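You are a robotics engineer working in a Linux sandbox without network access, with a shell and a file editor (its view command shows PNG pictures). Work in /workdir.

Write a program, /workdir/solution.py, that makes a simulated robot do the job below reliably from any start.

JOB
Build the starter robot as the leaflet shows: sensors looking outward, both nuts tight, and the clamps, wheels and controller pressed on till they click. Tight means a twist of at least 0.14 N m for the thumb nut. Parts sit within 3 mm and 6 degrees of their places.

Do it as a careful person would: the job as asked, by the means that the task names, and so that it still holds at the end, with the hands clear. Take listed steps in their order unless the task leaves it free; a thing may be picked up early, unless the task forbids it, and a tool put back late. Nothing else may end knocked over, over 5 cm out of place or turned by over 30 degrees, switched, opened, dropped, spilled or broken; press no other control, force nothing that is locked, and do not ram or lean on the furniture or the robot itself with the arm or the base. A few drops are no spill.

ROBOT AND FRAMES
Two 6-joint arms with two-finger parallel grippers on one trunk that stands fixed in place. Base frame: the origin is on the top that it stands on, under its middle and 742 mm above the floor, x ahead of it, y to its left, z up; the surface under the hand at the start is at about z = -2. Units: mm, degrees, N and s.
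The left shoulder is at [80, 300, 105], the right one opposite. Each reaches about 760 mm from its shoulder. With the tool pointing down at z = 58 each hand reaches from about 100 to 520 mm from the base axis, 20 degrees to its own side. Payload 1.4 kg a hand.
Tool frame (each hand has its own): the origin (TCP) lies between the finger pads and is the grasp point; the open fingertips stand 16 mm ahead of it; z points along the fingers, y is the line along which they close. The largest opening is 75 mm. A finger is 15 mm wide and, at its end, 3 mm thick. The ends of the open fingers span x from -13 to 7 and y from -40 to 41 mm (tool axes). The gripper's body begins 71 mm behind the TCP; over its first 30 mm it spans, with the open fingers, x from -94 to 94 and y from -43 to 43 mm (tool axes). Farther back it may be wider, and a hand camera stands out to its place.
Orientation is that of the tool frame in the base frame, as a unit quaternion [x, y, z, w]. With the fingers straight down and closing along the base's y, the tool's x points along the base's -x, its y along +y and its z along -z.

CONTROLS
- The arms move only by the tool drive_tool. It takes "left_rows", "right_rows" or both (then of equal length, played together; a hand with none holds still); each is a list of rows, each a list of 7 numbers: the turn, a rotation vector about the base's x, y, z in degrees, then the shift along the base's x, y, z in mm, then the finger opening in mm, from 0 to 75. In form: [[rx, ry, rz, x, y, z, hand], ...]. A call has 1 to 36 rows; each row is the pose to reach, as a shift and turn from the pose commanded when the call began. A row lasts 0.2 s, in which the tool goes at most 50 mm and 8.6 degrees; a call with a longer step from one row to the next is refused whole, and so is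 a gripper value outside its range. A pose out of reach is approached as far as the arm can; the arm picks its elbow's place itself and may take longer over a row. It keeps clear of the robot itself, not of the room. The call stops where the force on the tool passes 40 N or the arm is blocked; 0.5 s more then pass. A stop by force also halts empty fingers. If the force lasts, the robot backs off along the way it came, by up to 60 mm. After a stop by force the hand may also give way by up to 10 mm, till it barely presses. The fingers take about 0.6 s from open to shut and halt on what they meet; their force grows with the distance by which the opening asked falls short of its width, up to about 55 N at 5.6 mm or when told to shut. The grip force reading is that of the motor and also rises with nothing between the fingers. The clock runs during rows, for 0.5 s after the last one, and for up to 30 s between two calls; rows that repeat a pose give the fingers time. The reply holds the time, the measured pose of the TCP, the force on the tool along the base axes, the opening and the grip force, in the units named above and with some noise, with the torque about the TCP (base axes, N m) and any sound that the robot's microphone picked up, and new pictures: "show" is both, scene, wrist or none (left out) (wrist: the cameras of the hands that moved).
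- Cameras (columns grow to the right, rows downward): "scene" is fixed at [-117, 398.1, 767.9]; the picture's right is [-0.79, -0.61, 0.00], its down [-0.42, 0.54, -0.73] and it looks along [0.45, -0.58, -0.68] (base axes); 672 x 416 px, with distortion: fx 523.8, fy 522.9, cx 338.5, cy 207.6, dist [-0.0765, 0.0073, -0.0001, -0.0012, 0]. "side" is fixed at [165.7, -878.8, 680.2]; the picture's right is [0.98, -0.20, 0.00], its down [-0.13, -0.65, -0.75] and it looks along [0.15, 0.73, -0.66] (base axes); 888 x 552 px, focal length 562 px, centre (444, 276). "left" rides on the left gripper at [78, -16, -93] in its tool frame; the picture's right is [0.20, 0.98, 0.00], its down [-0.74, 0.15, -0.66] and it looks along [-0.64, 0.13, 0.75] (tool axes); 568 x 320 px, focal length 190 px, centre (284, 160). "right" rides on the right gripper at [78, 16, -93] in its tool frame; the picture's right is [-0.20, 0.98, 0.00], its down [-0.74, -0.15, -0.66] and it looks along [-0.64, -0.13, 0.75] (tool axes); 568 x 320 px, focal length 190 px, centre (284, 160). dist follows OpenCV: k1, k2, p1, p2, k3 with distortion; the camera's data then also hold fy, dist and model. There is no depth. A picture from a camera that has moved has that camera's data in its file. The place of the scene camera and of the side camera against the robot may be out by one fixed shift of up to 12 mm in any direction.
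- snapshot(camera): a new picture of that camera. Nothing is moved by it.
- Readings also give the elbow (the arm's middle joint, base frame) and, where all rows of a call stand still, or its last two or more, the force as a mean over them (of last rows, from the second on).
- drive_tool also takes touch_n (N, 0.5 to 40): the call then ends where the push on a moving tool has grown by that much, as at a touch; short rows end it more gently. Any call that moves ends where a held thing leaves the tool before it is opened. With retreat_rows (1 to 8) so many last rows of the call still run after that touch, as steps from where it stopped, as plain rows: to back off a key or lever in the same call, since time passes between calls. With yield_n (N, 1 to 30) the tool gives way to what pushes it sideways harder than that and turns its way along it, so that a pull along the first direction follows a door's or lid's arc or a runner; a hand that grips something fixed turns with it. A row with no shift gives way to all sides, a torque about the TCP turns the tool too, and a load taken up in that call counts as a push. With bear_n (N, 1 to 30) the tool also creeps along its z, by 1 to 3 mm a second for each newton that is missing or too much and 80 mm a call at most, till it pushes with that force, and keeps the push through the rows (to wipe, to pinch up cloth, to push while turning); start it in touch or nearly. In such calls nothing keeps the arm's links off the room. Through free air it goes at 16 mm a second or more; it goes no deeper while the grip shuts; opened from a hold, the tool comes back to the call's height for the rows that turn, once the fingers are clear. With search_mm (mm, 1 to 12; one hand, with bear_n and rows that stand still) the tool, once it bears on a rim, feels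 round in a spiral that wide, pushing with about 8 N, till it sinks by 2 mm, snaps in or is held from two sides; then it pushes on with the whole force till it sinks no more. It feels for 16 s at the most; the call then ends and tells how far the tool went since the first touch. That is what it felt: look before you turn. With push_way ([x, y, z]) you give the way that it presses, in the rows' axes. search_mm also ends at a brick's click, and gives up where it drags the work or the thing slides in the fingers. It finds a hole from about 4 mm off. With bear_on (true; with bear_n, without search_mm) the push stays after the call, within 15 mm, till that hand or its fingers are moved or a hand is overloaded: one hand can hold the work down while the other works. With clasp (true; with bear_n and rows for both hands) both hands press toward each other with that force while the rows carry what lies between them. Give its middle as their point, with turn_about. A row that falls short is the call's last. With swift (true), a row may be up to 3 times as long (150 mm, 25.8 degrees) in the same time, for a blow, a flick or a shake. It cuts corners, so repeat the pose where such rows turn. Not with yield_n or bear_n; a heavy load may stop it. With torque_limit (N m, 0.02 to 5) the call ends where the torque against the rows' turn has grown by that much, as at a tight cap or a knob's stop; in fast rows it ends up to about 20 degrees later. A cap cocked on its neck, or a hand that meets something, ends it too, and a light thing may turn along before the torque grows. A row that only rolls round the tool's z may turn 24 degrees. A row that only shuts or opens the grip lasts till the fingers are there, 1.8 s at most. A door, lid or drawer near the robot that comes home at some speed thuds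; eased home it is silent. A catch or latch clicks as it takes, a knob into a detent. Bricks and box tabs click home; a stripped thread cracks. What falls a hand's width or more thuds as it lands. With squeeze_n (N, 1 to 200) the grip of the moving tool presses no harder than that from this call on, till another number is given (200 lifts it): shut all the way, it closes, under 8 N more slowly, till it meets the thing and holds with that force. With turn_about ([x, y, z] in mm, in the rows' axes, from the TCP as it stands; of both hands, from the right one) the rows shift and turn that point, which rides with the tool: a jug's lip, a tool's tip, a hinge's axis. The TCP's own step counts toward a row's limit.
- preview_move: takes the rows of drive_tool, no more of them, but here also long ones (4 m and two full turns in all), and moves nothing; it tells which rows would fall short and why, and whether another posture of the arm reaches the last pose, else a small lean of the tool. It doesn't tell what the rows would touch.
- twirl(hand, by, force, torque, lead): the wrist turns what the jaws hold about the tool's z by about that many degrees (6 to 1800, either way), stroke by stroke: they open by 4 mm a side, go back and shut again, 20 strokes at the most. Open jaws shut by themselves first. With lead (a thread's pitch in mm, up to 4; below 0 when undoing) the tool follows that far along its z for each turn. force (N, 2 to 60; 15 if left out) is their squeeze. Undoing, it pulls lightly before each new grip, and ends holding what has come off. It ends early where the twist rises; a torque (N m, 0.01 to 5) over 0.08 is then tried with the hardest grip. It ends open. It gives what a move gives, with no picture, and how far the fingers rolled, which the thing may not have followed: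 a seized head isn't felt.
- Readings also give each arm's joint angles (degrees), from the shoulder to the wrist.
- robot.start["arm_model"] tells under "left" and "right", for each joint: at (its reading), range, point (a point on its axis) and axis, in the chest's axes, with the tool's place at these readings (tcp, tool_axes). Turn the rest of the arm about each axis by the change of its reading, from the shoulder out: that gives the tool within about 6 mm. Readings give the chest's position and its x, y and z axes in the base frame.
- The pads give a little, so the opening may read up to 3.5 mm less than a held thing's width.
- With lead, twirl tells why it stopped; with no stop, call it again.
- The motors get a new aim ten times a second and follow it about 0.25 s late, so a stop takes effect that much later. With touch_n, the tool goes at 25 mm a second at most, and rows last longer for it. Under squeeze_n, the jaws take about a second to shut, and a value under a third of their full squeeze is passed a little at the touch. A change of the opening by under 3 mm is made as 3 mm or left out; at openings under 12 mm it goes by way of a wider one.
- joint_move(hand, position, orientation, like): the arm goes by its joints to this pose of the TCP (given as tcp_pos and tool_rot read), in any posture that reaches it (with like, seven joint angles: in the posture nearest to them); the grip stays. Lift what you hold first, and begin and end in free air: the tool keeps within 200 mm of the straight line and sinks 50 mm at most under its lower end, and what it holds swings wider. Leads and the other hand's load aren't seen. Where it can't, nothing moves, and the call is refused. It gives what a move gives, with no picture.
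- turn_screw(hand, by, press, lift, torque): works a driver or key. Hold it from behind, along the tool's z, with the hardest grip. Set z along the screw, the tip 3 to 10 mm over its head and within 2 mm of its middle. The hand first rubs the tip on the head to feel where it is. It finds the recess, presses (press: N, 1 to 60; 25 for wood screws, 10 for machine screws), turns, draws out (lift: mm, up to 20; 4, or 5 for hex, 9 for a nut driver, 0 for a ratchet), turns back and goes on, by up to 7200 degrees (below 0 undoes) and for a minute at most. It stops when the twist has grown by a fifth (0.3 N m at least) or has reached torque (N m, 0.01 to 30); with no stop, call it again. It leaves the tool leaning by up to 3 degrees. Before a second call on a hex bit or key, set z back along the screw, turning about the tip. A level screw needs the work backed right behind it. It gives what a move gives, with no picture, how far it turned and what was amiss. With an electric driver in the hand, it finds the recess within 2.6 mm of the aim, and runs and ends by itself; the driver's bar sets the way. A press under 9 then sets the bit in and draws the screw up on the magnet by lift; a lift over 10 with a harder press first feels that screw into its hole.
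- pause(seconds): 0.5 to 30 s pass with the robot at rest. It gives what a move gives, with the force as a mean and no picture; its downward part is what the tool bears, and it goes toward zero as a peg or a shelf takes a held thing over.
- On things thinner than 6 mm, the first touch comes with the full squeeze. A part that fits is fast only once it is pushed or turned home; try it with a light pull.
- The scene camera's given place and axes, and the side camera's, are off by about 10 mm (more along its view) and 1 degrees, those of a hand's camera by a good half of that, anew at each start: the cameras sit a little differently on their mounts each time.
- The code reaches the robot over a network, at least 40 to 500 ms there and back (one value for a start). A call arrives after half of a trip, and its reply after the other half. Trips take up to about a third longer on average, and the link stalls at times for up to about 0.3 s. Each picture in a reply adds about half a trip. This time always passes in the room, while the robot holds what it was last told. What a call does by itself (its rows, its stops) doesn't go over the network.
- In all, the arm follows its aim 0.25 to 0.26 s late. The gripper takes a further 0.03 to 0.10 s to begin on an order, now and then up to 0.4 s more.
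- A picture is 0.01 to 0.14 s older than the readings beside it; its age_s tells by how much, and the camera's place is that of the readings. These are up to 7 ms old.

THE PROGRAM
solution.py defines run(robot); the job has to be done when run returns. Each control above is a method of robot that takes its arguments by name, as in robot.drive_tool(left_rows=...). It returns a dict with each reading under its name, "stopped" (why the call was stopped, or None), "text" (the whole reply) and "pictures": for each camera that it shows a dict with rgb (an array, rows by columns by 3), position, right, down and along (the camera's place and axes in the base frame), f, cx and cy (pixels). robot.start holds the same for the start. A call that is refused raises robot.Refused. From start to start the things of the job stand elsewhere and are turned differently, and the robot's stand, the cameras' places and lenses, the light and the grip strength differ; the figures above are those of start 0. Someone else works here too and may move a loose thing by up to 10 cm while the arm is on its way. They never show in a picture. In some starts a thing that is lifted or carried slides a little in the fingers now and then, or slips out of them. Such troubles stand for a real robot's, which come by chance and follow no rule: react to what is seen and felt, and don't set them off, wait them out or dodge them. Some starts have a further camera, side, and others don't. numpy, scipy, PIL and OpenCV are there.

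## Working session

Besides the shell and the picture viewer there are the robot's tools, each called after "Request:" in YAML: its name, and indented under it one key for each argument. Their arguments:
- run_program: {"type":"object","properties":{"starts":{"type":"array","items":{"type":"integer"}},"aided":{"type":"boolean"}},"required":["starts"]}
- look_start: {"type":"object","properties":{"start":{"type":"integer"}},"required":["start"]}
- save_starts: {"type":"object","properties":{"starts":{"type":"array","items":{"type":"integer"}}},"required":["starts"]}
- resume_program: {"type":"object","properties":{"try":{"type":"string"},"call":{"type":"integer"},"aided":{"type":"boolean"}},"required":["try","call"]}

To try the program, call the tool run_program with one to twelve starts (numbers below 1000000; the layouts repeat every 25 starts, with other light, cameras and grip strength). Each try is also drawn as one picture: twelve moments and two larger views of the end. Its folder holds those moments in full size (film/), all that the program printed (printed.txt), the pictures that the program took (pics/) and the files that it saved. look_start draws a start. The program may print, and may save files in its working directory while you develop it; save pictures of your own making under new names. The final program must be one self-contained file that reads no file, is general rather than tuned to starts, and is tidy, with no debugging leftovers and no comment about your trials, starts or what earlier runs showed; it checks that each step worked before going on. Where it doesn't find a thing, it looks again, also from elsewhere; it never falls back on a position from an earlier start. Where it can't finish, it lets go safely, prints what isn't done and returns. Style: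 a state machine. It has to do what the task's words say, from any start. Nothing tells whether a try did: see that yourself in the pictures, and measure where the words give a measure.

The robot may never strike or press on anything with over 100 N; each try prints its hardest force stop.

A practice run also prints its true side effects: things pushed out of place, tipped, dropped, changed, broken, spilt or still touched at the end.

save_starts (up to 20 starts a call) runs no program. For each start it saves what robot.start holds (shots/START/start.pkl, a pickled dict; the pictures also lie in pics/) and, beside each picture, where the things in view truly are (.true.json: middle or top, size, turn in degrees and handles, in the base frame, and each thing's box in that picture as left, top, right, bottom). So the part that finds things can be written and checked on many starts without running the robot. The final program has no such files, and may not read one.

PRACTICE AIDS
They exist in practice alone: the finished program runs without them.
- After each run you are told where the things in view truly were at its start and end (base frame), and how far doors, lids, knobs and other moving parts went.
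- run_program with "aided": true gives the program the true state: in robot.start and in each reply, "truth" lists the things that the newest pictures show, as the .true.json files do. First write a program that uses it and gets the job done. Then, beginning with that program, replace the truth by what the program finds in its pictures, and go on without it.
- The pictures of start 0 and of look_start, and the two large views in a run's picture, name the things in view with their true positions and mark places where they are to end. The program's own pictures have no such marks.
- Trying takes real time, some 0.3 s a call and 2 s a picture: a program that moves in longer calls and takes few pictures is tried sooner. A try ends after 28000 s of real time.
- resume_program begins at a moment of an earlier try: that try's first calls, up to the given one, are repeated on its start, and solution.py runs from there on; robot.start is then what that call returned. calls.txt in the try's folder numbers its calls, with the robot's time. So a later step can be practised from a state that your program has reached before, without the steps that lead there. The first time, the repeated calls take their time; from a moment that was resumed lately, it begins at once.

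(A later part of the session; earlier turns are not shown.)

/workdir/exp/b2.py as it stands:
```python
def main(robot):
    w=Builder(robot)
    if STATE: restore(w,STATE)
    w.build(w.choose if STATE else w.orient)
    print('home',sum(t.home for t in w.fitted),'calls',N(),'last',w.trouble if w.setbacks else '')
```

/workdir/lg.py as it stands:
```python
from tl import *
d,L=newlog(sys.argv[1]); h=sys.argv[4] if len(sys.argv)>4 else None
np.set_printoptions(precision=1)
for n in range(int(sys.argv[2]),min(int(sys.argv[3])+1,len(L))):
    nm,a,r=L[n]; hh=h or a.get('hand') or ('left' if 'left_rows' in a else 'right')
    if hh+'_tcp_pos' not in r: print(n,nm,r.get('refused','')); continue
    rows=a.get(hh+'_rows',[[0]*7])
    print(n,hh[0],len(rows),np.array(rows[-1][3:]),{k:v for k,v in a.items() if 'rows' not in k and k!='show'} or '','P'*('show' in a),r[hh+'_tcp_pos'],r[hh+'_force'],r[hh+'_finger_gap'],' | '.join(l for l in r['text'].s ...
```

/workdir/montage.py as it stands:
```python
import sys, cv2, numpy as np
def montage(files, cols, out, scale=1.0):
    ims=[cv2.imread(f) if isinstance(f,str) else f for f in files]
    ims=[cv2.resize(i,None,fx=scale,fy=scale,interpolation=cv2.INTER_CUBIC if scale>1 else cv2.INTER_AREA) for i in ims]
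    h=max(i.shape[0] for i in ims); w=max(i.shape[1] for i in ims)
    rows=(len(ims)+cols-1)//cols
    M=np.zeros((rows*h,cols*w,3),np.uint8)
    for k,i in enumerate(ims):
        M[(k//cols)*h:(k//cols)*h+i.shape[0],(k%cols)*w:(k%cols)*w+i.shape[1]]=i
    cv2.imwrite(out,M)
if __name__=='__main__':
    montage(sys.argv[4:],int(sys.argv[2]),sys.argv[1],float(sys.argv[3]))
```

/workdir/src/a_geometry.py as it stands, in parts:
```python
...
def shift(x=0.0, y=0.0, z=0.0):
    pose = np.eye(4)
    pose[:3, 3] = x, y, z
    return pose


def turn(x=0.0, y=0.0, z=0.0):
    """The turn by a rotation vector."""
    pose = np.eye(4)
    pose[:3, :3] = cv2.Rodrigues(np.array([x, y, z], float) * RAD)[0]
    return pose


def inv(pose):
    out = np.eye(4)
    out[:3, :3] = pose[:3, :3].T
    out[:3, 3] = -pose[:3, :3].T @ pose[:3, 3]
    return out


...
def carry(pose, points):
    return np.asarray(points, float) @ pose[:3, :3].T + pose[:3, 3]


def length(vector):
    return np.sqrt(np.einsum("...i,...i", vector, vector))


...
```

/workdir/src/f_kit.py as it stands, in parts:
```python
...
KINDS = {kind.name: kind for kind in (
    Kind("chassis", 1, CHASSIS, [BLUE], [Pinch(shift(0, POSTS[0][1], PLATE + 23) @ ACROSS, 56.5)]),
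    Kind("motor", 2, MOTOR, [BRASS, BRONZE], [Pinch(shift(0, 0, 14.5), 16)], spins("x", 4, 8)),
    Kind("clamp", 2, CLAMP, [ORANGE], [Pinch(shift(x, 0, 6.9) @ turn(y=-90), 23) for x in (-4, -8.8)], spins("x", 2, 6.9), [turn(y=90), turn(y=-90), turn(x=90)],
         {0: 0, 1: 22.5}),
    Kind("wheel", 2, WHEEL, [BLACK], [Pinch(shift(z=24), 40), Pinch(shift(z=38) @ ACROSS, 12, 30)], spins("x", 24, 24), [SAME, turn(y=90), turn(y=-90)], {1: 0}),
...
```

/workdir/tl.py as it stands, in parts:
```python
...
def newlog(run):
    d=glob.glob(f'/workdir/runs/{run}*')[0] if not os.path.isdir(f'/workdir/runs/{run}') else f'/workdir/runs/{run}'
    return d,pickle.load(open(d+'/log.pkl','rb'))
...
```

View /tmp/m.png

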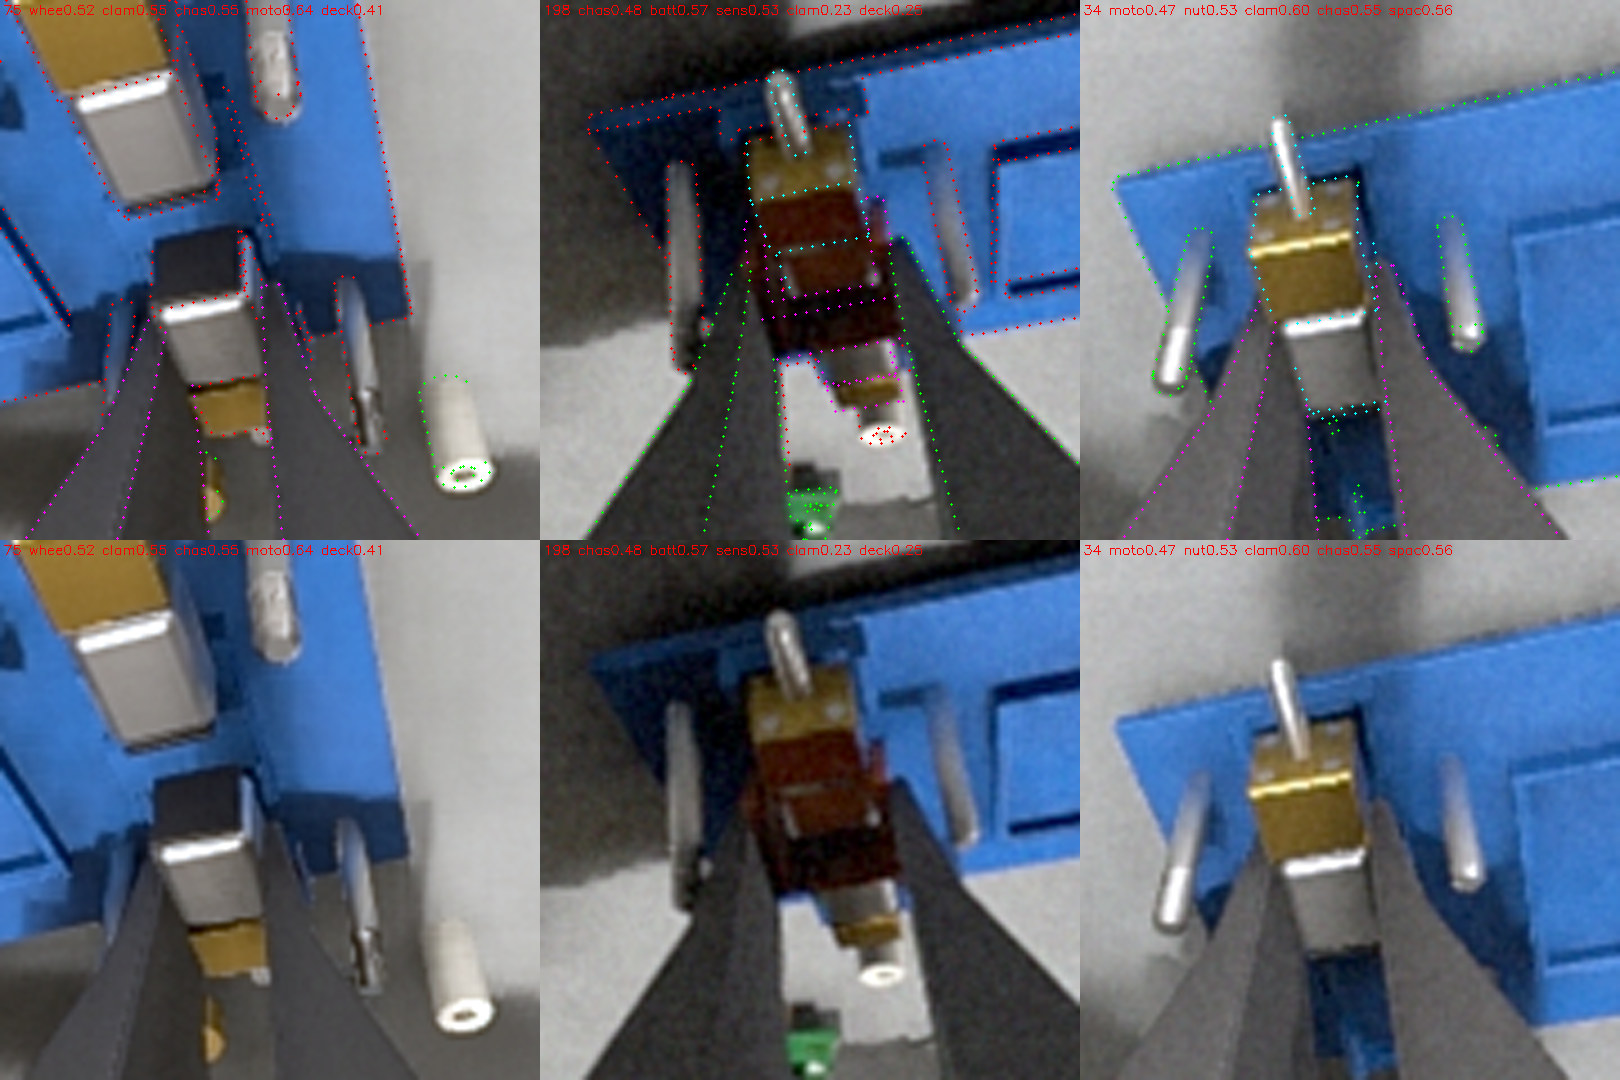

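```bash
cd /workdir; grep -h "picked" runs/026_start19/dbg.txt runs/026_start11/dbg.txt | head -5; cat > dp.py <<'E'
# dp.py RUN kind a b : estimate of nearest thing of a kind in the tool frame, and errors against truth (relative to chassis / table)
from tl import *
d,L=newlog(sys.argv[1]); k=sys.argv[2]; np.set_printoptions(precision=1)
NM={'motor':'square motor','clamp':'motor clamp','battery':'yellow battery','sensor':'wall sensor','wheel':'drive wheel','spacer':'spacer','nut':'thumb nut','deck':'deck board'}
for n in range(int(sys.argv[3]),int(sys.argv[4])+1):
    r=L[n][2]; lk=r.get('notes',{}).get('look')
    if not lk: continue
    h,gap,M,ths=lk; C=[P for kk,P,s in ths if kk=='chassis'][0]; cs=[s for kk,P,s in ths if kk=='chassis'][0]
    P,s=min([(P,s) for kk,P,s in ths if kk==k],key=lambda e:length(carry(M@e[0],KINDS[k].solid.middle)))
    mid=KINDS[k].solid.middle; e=carry(inv(C)@P,mid); T=r['truth']; c=[t for t in T if t['name']=='robot chassis']
    tr=''
    if c:
        c=c[0]; Ct=inv(shift(*c['centre'])@turn(z=c['yaw'])@shift(z=-24.5)); tr=min([e-carry(Ct,t['centre']) for t in T if t['name']==NM[k]],key=length)
    print(n,h[0],'tool',carry(M@P,mid),'sup',s and round(s,2),cs and round(cs,2),'tcp over table',round((inv(C)@inv(M))[2,3],1),'read-that',round(r[h+'_tcp_pos'][2]-(inv(C)@inv(M))[2,3],1),'err',tr)
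print(M[:3,3])
E
python3 dp.py 026_start19 motor 58 82;  python3 dp.py 026_start11 motor 40 63
```

```text
45  picked -0.7 [-0.3  0.6 -0.3 -0.8 -0.1 -1.2]
67  picked -0.7 [ 0.8 -2.9 -2.6 -4.7 -0.4  2.5]
48  picked -0.8 [-0.1  1.1  0.9 -1.1  0.1 -0.7]
75  picked -0.8 [-0.6 -3.   1.3 -0.7  0.5  4.7]
112  picked -1.0 [ 0.1 -0.2 -0.4 -0.2  0.1  0.7]
59 r tool [-5.8 -1.7 68.2] sup 0.47 None tcp over table 73.8 read-that -6.0 err [ 0.9  0.8 -0.5]
60 r tool [-7.5  1.6 39.5] sup 0.44 0.51 tcp over table 45.1 read-that -5.4 err [-0.5  0.8 -0.5]
62 r tool [-5.4 -0.8 27.9] sup 0.4 0.45 tcp over table 34.3 read-that -5.3 err [-0.9  0.7 -0.5]
64 r tool [-7.3  0.4 16.2] sup 0.42 0.48 tcp over table 22.4 read-that -5.5 err [-0.8  0.7 -0.5]
67 r tool [-11.6  -0.3  20. ] sup 0.61 None tcp over table 69.7 read-that -5.7 err [ 0.6 -3.4 -3.1]
68 r tool [-11.8  -0.4  19.9] sup 0.59 0.57 tcp over table 77.1 read-that -3.9 err [ 3.5  0.  -3.4]
69 r tool [-11.7  -0.4  20. ] sup 0.61 0.55 tcp over table 52.9 read-that -3.7 err [ 3.7  0.3 -3.6]
70 r tool [-11.7  -0.5  20. ] sup 0.59 0.55 tcp over table 52.6 read-that -3.6 err [ 3.8 -0.5 -2.8]
71 r tool [-11.7  -0.4  20.1] sup 0.58 0.54 tcp over table 50.4 read-that -3.6 err [ 4.   0.2 -3. ]
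72 r tool [-11.7  -0.5  20. ] sup 0.6 0.55 tcp over table 50.9 read-that -3.7 err [ 3.8  0.1 -3.4]
73 r tool [-11.7  -0.5  20. ] sup 0.58 0.54 tcp over table 50.3 read-that -3.8 err [ 3.4  0.1 -3.1]
74 r tool [-11.8  -0.4  20. ] sup 0.62 0.54 tcp over table 45.1 read-that -3.7 err [ 3.9 -0.6 -3.2]
75 r tool [-11.8  -0.4  20. ] sup 0.64 0.55 tcp over table 44.7 read-that -3.8 err [ 4.  -0.6 -3.7]
78 r tool [-11.7  -0.5  20. ] sup 0.61 0.54 tcp over table 44.8 read-that -3.8 err [ 3.9 -0.2 -3.4]
82 r tool [-11.8  -0.4  20. ] sup 0.61 0.54 tcp over table 44.7 read-that -3.9 err [ 4.2  0.2 -3.6]
[ 86.2  24.9 -95.8]
40 l tool [ 5.4  0.7 65.2] sup 0.54 0.49 tcp over table 73.2 read-that -8.5 err [1.  0.6 0.5]
41 l tool [ 6.6  0.7 42.6] sup 0.5 0.47 tcp over table 50.6 read-that -8.6 err [1.1 0.5 0.5]
43 l tool [ 9.  -0.4 25. ] sup 0.45 0.39 tcp over table 33.0 read-that -8.6 err [1.2 0.6 0.5]
45 l tool [ 6.6 -0.4 15.6] sup 0.4 0.38 tcp over table 23.6 read-that -8.7 err [1.2 0.6 0.5]
48 l tool [ 6.6  0.2 15.7] sup 0.34 0.5 tcp over table 72.4 read-that -8.5 err [0.3 0.1 0.3]
49 l tool [ 6.5  0.1 15.8] sup 0.43 0.51 tcp over table 76.0 read-that -9.0 err [-0.4  0.5  0.5]
50 l tool [ 6.5  0.1 15.8] sup 0.35 0.56 tcp over table 53.2 read-that -9.0 err [0.3 0.3 0.8]
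51 l tool [ 6.5  0.2 15.8] sup 0.36 0.55 tcp over table 50.6 read-that -9.1 err [0.2 0.2 0.2]
52 l tool [ 6.6  0.1 15.8] sup 0.34 0.53 tcp over table 48.3 read-that -9.0 err [ 0.2 -0.4 -0.1]
53 l tool [ 4.9  0.2 18.3] sup 0.42 0.56 tcp over table 48.5 read-that -8.9 err [ 1.6 -0.  -2.3]
54 l tool [ 4.9  0.2 18.3] sup 0.39 0.56 tcp over table 48.4 read-that -8.9 err [ 2.1  0.1 -2.5]
55 l tool [ 4.9  0.2 18.2] sup 0.4 0.55 tcp over table 52.0 read-that -8.8 err [ 1.7  0.3 -1.8]
56 l tool [ 4.9  0.2 18.3] sup 0.38 0.56 tcp over table 51.0 read-that -9.1 err [ 1.5  1.  -1.9]
57 l tool [ 4.9  0.2 18.3] sup 0.42 0.57 tcp over table 44.3 read-that -9.1 err [ 2.3  0.8 -2.5]
58 l tool [ 4.9  0.4 18.1] sup 0.44 0.56 tcp over table 40.8 read-that -9.2 err [ 2.5  1.  -1.9]
59 l tool [ 4.8  0.3 18.3] sup 0.42 0.56 tcp over table 38.0 read-that -9.2 err [ 2.1 -0.5 -1.9]
61 l tool [ 4.8  0.2 18.3] sup 0.38 0.57 tcp over table 35.9 read-that -9.2 err [ 1.7  0.6 -3. ]
63 l tool [ 5.9 -0.4 56.6] sup None 0.51 tcp over table 76.9 read-that -9.2 err [-0.8  1.  -0.3]
[ 76.5 -11.8 -91.2]
```

```bash
cd /workdir; cat > tt.py <<'E'
# tt.py RUN name a b : truth of the thing of that name nearest to the moving hand
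from tl import *
d,L=newlog(sys.argv[1])
for n in range(int(sys.argv[3]),min(int(sys.argv[4])+1,len(L))):
    nm,a,r=L[n]; h=a.get('hand') or ('left' if 'left_rows' in a else 'right')
    T=[t for t in r.get('truth',[]) if sys.argv[2] in t['name']]
    if not T: continue
    t=min(T,key=lambda t:length(np.subtract(t['centre'],r[h+'_tcp_pos'])))
    print(n,h[0],r[h+'_tcp_pos'],'F',np.round(r[h+'_force']).astype(int),'gap',r[h+'_finger_gap'],'|',str(t['centre']).replace('.0',''),t['yaw'],t['tilt'])
E
python3 tt.py 026_start11 clamp 134 152; python3 lg.py 026_start6 110 124 | cut -c1-100;  python3 tt.py 026_start6 chassis 108 232 | awk 'NR%8==0'
```

```text
134 r [239.8, -55.4, 53.3] F [ 0 -1  0] gap 22.0 | [250, -56, 37] 57.0 90
135 r [262.2, -144.4, 68.5] F [-1  0  0] gap 22.0 | [262, -144, 53] -88.0 40
136 r [265.1, -144.3, 35.4] F [0 0 1] gap 22.0 | [265, -144, 19] -89.0 40
137 r [264.1, -145.8, 29.2] F [0 0 0] gap 22.0 | [264, -146, 13] -89.0 40
138 r [264.1, -147.0, 22.1] F [-1 -1  1] gap 22.0 | [264, -147, 7] -89.0 40
139 r [264.3, -147.5, 22.4] F [0 0 0] gap 22.0 | [264, -147, 7] -89.0 40
140 r [263.9, -147.9, 21.6] F [0 0 0] gap 33.0 | [265, -137, -2] 98.0 90
141 r [264.0, -149.4, 21.7] F [0 0 0] gap 33.0 | [265, -137, -2] 98.0 90
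142 r [262.7, -163.0, 62.0] F [-1  0 -1] gap 33.0 | [265, -137, -2] 98.0 90
143 r [262.2, -127.7, 70.9] F [ 0  0 -1] gap 37.0 | [265, -137, -2] 98.0 90
144 r [262.1, -130.3, 45.8] F [0 0 0] gap 37.0 | [265, -137, -2] 98.0 90
145 r [263.0, -128.7, 31.0] F [0 0 1] gap 37.0 | [265, -137, -2] 98.0 90
146 r [262.0, -131.2, 30.4] F [ 0  0 -1] gap 37.0 | [265, -137, -2] 98.0 90
147 r [263.4, -130.0, 28.9] F [0 0 0] gap 37.0 | [265, -137, -2] 98.0 90
148 r [263.0, -132.5, 17.7] F [0 0 0] gap 37.0 | [265, -137, -2] 98.0 90
149 r [262.7, -132.8, 16.1] F [0 0 1] gap 28.0 | [265, -137, -2] 98.0 90
150 r [262.8, -132.8, 16.2] F [0 0 0] gap 21.8 | [265, -137, -2] -127.0 90
151 r [262.4, -133.5, 29.6] F [0 1 0] gap 21.8 | [265, -137, 12] 44.0 90
152 r [262.1, -134.4, 65.1] F [ 0  0 -1] gap 21.8 | [264, -138, 47] 45.0 90
110 r 4 [ 1.2 -0.8 -5.7  0. ]  P [335.4, -102.5, 34.6] [-0.4, 0.2, 3.3] 15.3 
111 r 4 [ -4.3  -9.7 -27.3   0. ]   [335.2, -102.4, 32.5] [0.4, 1.2, 14.7] 15.3 
112 r 4 [ 2.2  9.8 29.3  0. ]  P [334.3, -102.2, 33.7] [-0.3, 0.2, -0.2] 15.3 
113 r 2 [ 1.9 -0.5 -0.2  0. ]   [334.8, -102.4, 33.2] [-0.8, -1.2, 0.3] 15.3 
114 r 2 [ 1.9 -0.5 -0.2  0. ]   [335.7, -103.2, 33.4] [-2.0, -0.2, 0.6] 15.3 
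115 r 2 [ 1.9 -0.5 -0.2  0. ]   [337.2, -103.3, 33.4] [-1.0, 0.0, -0.3] 15.3 
116 r 2 [ 1.9 -0.5 -0.2  0. ]   [338.4, -103.6, 33.4] [-1.1, -0.5, 0.8] 15.3 
117 r 4 [-6.8  2.1 -2.7  0. ]  P [336.4, -101.9, 33.6] [-0.8, 0.5, 3.9] 15.3 
118 r 5 [ -7.2 -14.6 -35.8   0. ]   [336.8, -102.8, 30.8] [1.9, 0.9, 22.7] 15.3 
119 r 6 [ 7.8 14.1 37.4  0. ]  P [336.5, -102.1, 33.5] [1.4, 1.0, 1.8] 15.3 
120 r 2 [ 1.8 -1.2 -0.2  0. ]   [337.4, -103.3, 33.1] [0.2, -0.4, 1.8] 15.3 
121 r 2 [ 1.7 -1.2 -0.2  0. ]   [337.6, -103.6, 33.0] [-1.7, -0.1, 0.4] 15.3 
122 r 2 [ 1.7 -1.2 -0.2  0. ]   [338.1, -104.0, 33.0] [-1.4, 0.3, 1.7] 15.3 
123 r 2 [ 1.7 -1.2 -0.2  0. ]   [339.4, -105.5, 32.8] [-1.6, 0.6, 2.0] 15.3 
124 r 4 [-5.6  4.9 -2.2  0. ]  P [338.0, -103.1, 33.2] [-0.1, 0.3, 6.1] 15.3 
115 r [337.2, -103.3, 33.4] F [-1  0  0] gap 15.3 | [358, -81, 23] -176.0 0
123 r [339.4, -105.5, 32.8] F [-2  1  2] gap 15.3 | [361, -83, 23] -176.0 0
131 r [341.1, -105.7, 32.4] F [-2  0  2] gap 15.3 | [362, -83, 23] -176.0 0
139 r [341.1, -106.7, 31.7] F [-2  2  5] gap 15.3 | [363, -84, 23] -176.0 0
147 r [341.3, -106.8, 31.6] F [-1 -1  5] gap 15.3 | [363, -84, 23] -176.0 0
155 r [341.3, -107.0, 31.6] F [-3 -1  3] gap 15.3 | [364, -85, 23] -177.0 0
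163 r [338.0, -108.2, 23.9] F [ 2  1 31] gap 15.3 | [367, -87, 23] -177.0 0
171 r [345.1, -110.0, 31.9] F [-3  1  6] gap 15.3 | [368, -87, 23] -177.0 0
179 r [345.3, -109.1, 32.4] F [-2 -1  6] gap 15.3 | [369, -88, 23] -177.0 0
187 r [346.0, -108.2, 32.6] F [-2  0  5] gap 15.3 | [371, -88, 23] -177.0 0
195 r [351.4, -110.9, 32.0] F [-2 -1  5] gap 15.3 | [375, -89, 23] -177.0 0
203 r [349.1, -110.0, 32.9] F [-3 -1  5] gap 15.3 | [373, -89, 24] -177.0 2
211 r [351.8, -111.5, 44.9] F [0 0 0] gap 15.3 | [376, -91, 32] -177.0 2
219 l [395.2, 390.8, 103.7] F [-1  0  0] gap 14.3 | [401, -262, 87] -129.0 13
227 l [110.3, 119.9, 113.2] F [ 1  0 -1] gap 14.3 | [218, -272, 90] -179.0 26
```

```bash
cd /workdir && wc -l src/*.py dev/*.py exp/b2.py && ls runs | tail -20
```

```text
   161 src/a_geometry.py
   125 src/b_solids.py
    69 src/c_shapes.py
   180 src/d_picture.py
    83 src/e_world.py
   119 src/f_kit.py
   118 src/g_arms.py
   177 src/h_room.py
    79 src/i_eyes.py
    44 src/ia_leaflet.py
   126 src/ia_spotting.py
   191 src/ib_survey.py
   186 src/j_plans.py
   186 src/k_skills.py
    20 src/l_fastening.py
   101 src/m_builder.py
    80 dev/aid.py
    26 dev/rec.py
     5 exp/b2.py
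  2076 total
020_start2
020_start21
020_start9
021_start11
021_start14
021_start17
021_start2
021_start6
021_start9
022_start11
022_start19
022_start6
023_start11
023_start19
023_start6
024_start6
025_start6
026_start11
026_start19
026_start6
```

```bash
cd /workdir && cat src/a_geometry.py src/b_solids.py
```

```text
import collections
import contextlib
import functools
import itertools
import re
from dataclasses import dataclass, field, replace

import cv2
import numpy as np
from scipy import ndimage
from scipy.spatial import ConvexHull, KDTree
from scipy.spatial.transform import Rotation

# ------------------------------------------------------------------ poses (4 x 4, mm and degrees)

HANDS = ("left", "right")
RAD = np.pi / 180


def shift(x=0.0, y=0.0, z=0.0):
    pose = np.eye(4)
    pose[:3, 3] = x, y, z
    return pose


def turn(x=0.0, y=0.0, z=0.0):
    """The turn by a rotation vector."""
    pose = np.eye(4)
    pose[:3, :3] = cv2.Rodrigues(np.array([x, y, z], float) * RAD)[0]
    return pose


def inv(pose):
    out = np.eye(4)
    out[:3, :3] = pose[:3, :3].T
    out[:3, 3] = -pose[:3, :3].T @ pose[:3, 3]
    return out


def to_pose(step):
    """The pose for six numbers: a rotation vector, then a shift."""
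    return shift(*step[3:]) @ turn(*step[:3])


def to_step(pose):
    return np.r_[Rotation.from_matrix(pose[:3, :3]).as_rotvec(degrees=True), pose[:3, 3]]


def carry(pose, points):
    return np.asarray(points, float) @ pose[:3, :3].T + pose[:3, 3]


def length(vector):
    return np.sqrt(np.einsum("...i,...i", vector, vector))


def unit(vector):
    return np.asarray(vector, float) / np.maximum(length(vector), 1e-9)[..., None]


def wrap(angle):
    return (angle + 180) % 360 - 180


def yaw_of(pose):
    return np.arctan2(pose[1, 0], pose[0, 0]) / RAD


def between(a, b, share):
    """The pose that share of the way from a to b."""
    return a @ to_pose(to_step(inv(a) @ b) * share)


def apart(a, b):
    """The turn and the shift from a to b, in the axes that both are given in."""
    return np.r_[to_step(b @ inv(a))[:3], b[:3, 3] - a[:3, 3]]


def moved(pose, step):
    """The pose turned about its own origin and shifted, in the axes that it is given in."""
    return shift(*pose[:3, 3]) @ to_pose(step) @ shift(*-pose[:3, 3]) @ pose


def restep(pose):
    """The matrix that turns a small step of a frame into the step of what rides on it at pose."""
    back, (x, y, z) = pose[:3, :3].T, pose[:3, 3]
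    matrix = np.zeros((6, 6))
    matrix[:3, :3] = matrix[3:, 3:] = back
    matrix[3:, :3] = back @ [[0, z, -y], [-z, 0, x], [y, -x, 0]] * RAD
    return matrix


SAME = np.eye(4)
DOWN = turn(y=180)

# ------------------------------------------------------------------ arm kinematics

BASE = {"left": np.array([60.0, 300.0, 105.0]), "right": np.array([60.0, -300.0, 105.0])}
LINKS = ((0, 0, 0), (20, 0, 0), (0, 0, 264), (-60, 0, 245), (0, 0, 74.05), (0, 0, 0))
AXES = (2, 1, 1, 1, 0, 2)
FLANGE = np.array([44.0, 0.0, 166.3])
LOWEST = np.array([-148.0, -88, 14, -88, -88, -118])
HIGHEST = np.array([148.0, 118, 175, 88, 88, 118])


def joint_frames(hand, joints):
    """The frames of the six joints and of the tool."""
    pose, frames = shift(*BASE[hand]), []
    for link, axis, angle in zip(LINKS, AXES, joints):
        pose = pose @ shift(*link) @ turn(*(np.eye(3)[axis] * angle))
        frames.append(pose)
    return frames + [pose @ shift(*FLANGE)]


def forward(hand, joints):
    return joint_frames(hand, joints)[-1]


def inverse(hand, pose):
    """The joint angles for one or many tool poses; beyond the reach the elbow's angle falls under its range."""
    x, y, z = np.moveaxis(pose[..., :3, 3] - pose[..., :3, :3] @ FLANGE - BASE[hand], -1, 0)
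    swing = np.arctan2(y, x)
    cos, sin = np.cos(swing)[..., None], np.sin(swing)[..., None]
    ahead, aside = cos * pose[..., 0, :3] + sin * pose[..., 1, :3], cos * pose[..., 1, :3] - sin * pose[..., 0, :3]
    pitch = np.arctan2(ahead[..., 2], pose[..., 2, 2]) % (2 * np.pi)
    side = -np.arcsin(np.clip(aside[..., 2], -1, 1))
    roll = np.arctan2(aside[..., 0], aside[..., 1])
    out = np.hypot(x, y) - LINKS[1][0] - LINKS[4][2] * np.sin(pitch)
    up = z - LINKS[4][2] * np.cos(pitch)
    upper, fore = LINKS[2][2], np.hypot(LINKS[3][0], LINKS[3][2])
    cosine = (out ** 2 + up ** 2 - upper ** 2 - fore ** 2) / (2 * upper * fore)
    bend = np.arccos(np.clip(cosine, -1, 1))
    shoulder = np.arctan2(out, up) - np.arctan2(fore * np.sin(bend), upper + fore * np.cos(bend))
    elbow = bend - np.arctan2(LINKS[3][0], LINKS[3][2]) - np.maximum(cosine - 1, 0)
    return np.stack([swing, shoulder, elbow, pitch - shoulder - elbow, side, roll], -1) / RAD


def gravity_torques(frames):
    """Roughly what the arm's weight puts on each joint, in N m."""
    masses = ((1, 1.3, (frames[1][:3, 3] + frames[2][:3, 3]) / 2), (2, 1.0, (frames[2][:3, 3] + frames[3][:3, 3]) / 2),
              (3, 0.8, frames[4][:3, 3]), (5, 0.8, carry(frames[5], (10, 0, 70))))
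    torques = np.zeros(6)
    for index, (frame, axis) in enumerate(zip(frames, AXES)):
        moment = sum(mass * (place - frame[:3, 3]) for link, mass, place in masses if link >= index)
        torques[index] = 0.00981 * (moment[0] * frame[1, axis] - moment[1] * frame[0, axis])
    return torques


def joint_room(joints):
    """How many degrees the joint nearest to its end has left."""
    return np.minimum(joints - LOWEST, HIGHEST - joints).min(-1)


def postures_between(hand, start, goal, pace):
    """Postures evenly spaced in the joints, so that the tool goes about pace mm from one to the next."""
    poses = [forward(hand, joints) for joints in np.linspace(start, goal, 7)]
    steps = np.array([to_step(inv(a) @ b) for a, b in zip(poses, poses[1:])])
    count = int(6 * max(length(steps[:, 3:]).max(), 5.8 * length(steps[:, :3]).max()) / pace) + 1
    return list(np.linspace(start, goal, count + 1)[1:])


# ------------------------------------------------------------------ solids made of convex pieces


def box(xs, ys, zs, colour):
    return prism([(xs[0], ys[0]), (xs[1], ys[0]), (xs[1], ys[1]), (xs[0], ys[1])], zs, colour)


def prism(outline, zs, colour):
    return np.array([[(x, y, z) for x, y in outline] for z in zs], float), colour


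def cone(x, y, radii, zs, colour, sides=16):
    angles = np.arange(sides) * 2 * np.pi / sides
    return np.array([np.c_[x + radius * np.cos(angles), y + radius * np.sin(angles), np.full(sides, z)]
                     for radius, z in zip(radii, zs)]), colour


def rod(x, y, radius, zs, colour, sides=16):
    return cone(x, y, (radius, radius), zs, colour, sides)


def ball(x, y, z, radius, colour):
    bands = np.array([(-70, -25), (-25, 25), (25, 70)]) * RAD
    return [cone(x, y, radius * np.cos(band), z + radius * np.sin(band), colour, 8) for band in bands]


def rim(half_x, half_y, wall, zs, colour):
    """Four walls round a rectangular pocket."""
    long = (-half_x - wall, half_x + wall)
    return ([box(long, (s * half_y, s * (half_y + wall)), zs, colour) for s in (-1, 1)] +
            [box((s * half_x, s * (half_x + wall)), (-half_y, half_y), zs, colour) for s in (-1, 1)])


def placed(pose, pieces):
    return [(carry(pose, rings), colour) for rings, colour in pieces]


def paired(pieces):
    """The pieces and their mirror image in x."""
    return pieces + placed(np.diag([-1.0, 1, 1, 1]), pieces)


class Solid:
    """A shape of convex pieces, each spanned between two rings of corners, with its faces and edges."""

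    def __init__(self, pieces):
        self.pieces = pieces
        normals, offsets, colours, edges, pairs, self.first = [], [], [], [], [], [0]
        for (low, high), colour in pieces:
            count, first = len(low), self.first[-1]
            low_next, high_next = np.roll(low, -1, 0), np.roll(high, -1, 0)
            ways = unit(np.vstack([np.cross(high_next - low, high - low_next),
                                   np.cross(low, low_next).sum(0), np.cross(high, high_next).sum(0)]))
            middles = np.vstack([(low + low_next + high + high_next) / 4, low.mean(0), high.mean(0)])
            ways *= np.sign(((middles - middles[-2:].mean(0)) * ways).sum(1))[:, None]
            sides = first + np.arange(count)
            normals.append(ways)
            offsets.append((ways * middles).sum(1))
            colours += [colour] * (count + 2)
            edges += [np.stack(ends, 1) for ends in ((low, low_next), (high, high_next), (low, high))]
            pairs += [np.c_[sides, np.full(count, first + count)], np.c_[sides, np.full(count, first + count + 1)],
                      np.c_[sides, np.roll(sides, 1)]]
            self.first.append(first + count + 2)
        self.normals, self.offsets, self.colours = np.vstack(normals), np.hstack(offsets), np.array(colours)
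        self.edges, self.pairs = np.vstack(edges), np.vstack(pairs)
        self.sharp = (self.normals[self.pairs[:, 0]] * self.normals[self.pairs[:, 1]]).sum(1) < 0.6
        self.corners = np.vstack([rings.reshape(-1, 3) for rings, _ in pieces])
        self.first_corner = np.cumsum([0] + [rings.size // 3 for rings, _ in pieces[:-1]])
        self.low, self.high = self.corners.min(0), self.corners.max(0)
        self.middle = (self.low + self.high) / 2
        self.radius = length(self.corners - self.middle).max()

    def cast(self, pose, rays):
        """For rays (x, y, 1) of a camera that sees the solid at pose: 1 / depth and the face met."""
        nearness, faces = np.zeros(len(rays)), np.zeros(len(rays), int)
        corners = carry(pose, self.corners)
        flat = corners[:, :2] / np.maximum(corners[:, 2:], 1e-3)
        some = np.flatnonzero(((rays[:, :2] > flat.min(0)) & (rays[:, :2] < flat.max(0))).all(1))
        if not len(some):
            return nearness, faces
        xs, ys = rays[some, 0], rays[some, 1]
        normals = self.normals @ pose[:3, :3].T
        offsets = self.offsets + normals @ pose[:3, 3] + 1e-9
        planes = normals / offsets[:, None]
        lows, highs = np.minimum.reduceat(flat, self.first_corner), np.maximum.reduceat(flat, self.first_corner)
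        for first, last, low, high in zip(self.first, self.first[1:], lows, highs):
            inside = some[(xs > low[0]) & (xs < high[0]) & (ys > low[1]) & (ys < high[1])]
            front = offsets[first:last] < 0
            if len(inside) and front.any():
                meets = planes[first:last] @ rays[inside].T
                entry = meets[front].min(0)
                hit = entry > np.maximum(meets[~front].max(0), nearness[inside])
                nearness[inside[hit]] = entry[hit]
                faces[inside[hit]] = first + np.flatnonzero(front)[meets[front][:, hit].argmin(0)]
        return nearness, faces

    def outline(self, pose, step):
        """Points every step (in ray units) on the edges that face the camera: their edge and share of it."""
        front = self.offsets + self.normals @ (pose[:3, :3].T @ pose[:3, 3]) < 0
        one, other = front[self.pairs].T
        ends = carry(pose, self.edges)
        shown = np.flatnonzero(((one != other) | (one & self.sharp)) & (ends[:, :, 2].min(1) > 5))
        flat = ends[shown, :, :2] / ends[shown, :, 2:]
        run = np.r_[0, np.cumsum(np.minimum(length(flat[:, 1] - flat[:, 0]), 3))]
        marks = np.arange(step / 2, run[-1], step)
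        index = np.searchsorted(run, marks) - 1
        return shown[index], (marks - run[index]) / np.diff(run)[index]

    def on_edges(self, edges, shares):
        return self.edges[edges, 0] + shares[:, None] * (self.edges[edges, 1] - self.edges[edges, 0])

    def skeleton(self, step):
        """Points every step along all edges."""
        counts = np.ceil(length(self.edges[:, 1] - self.edges[:, 0]) / step).astype(int)
        points = self.on_edges(np.repeat(np.arange(len(counts)), counts), np.hstack([np.arange(n) / n for n in counts]))
        return np.unique(points.round(1), axis=0)

    def distance(self, points, limit):
        """How near the nearest of the points comes, up to limit; under 0 inside."""
        near = points[((points > self.low - limit) & (points < self.high + limit)).all(1)]
        if not len(near):
            return limit
        return min(np.maximum.reduceat(self.normals @ near.T - self.offsets[:, None], self.first[:-1]).min(), limit)
```

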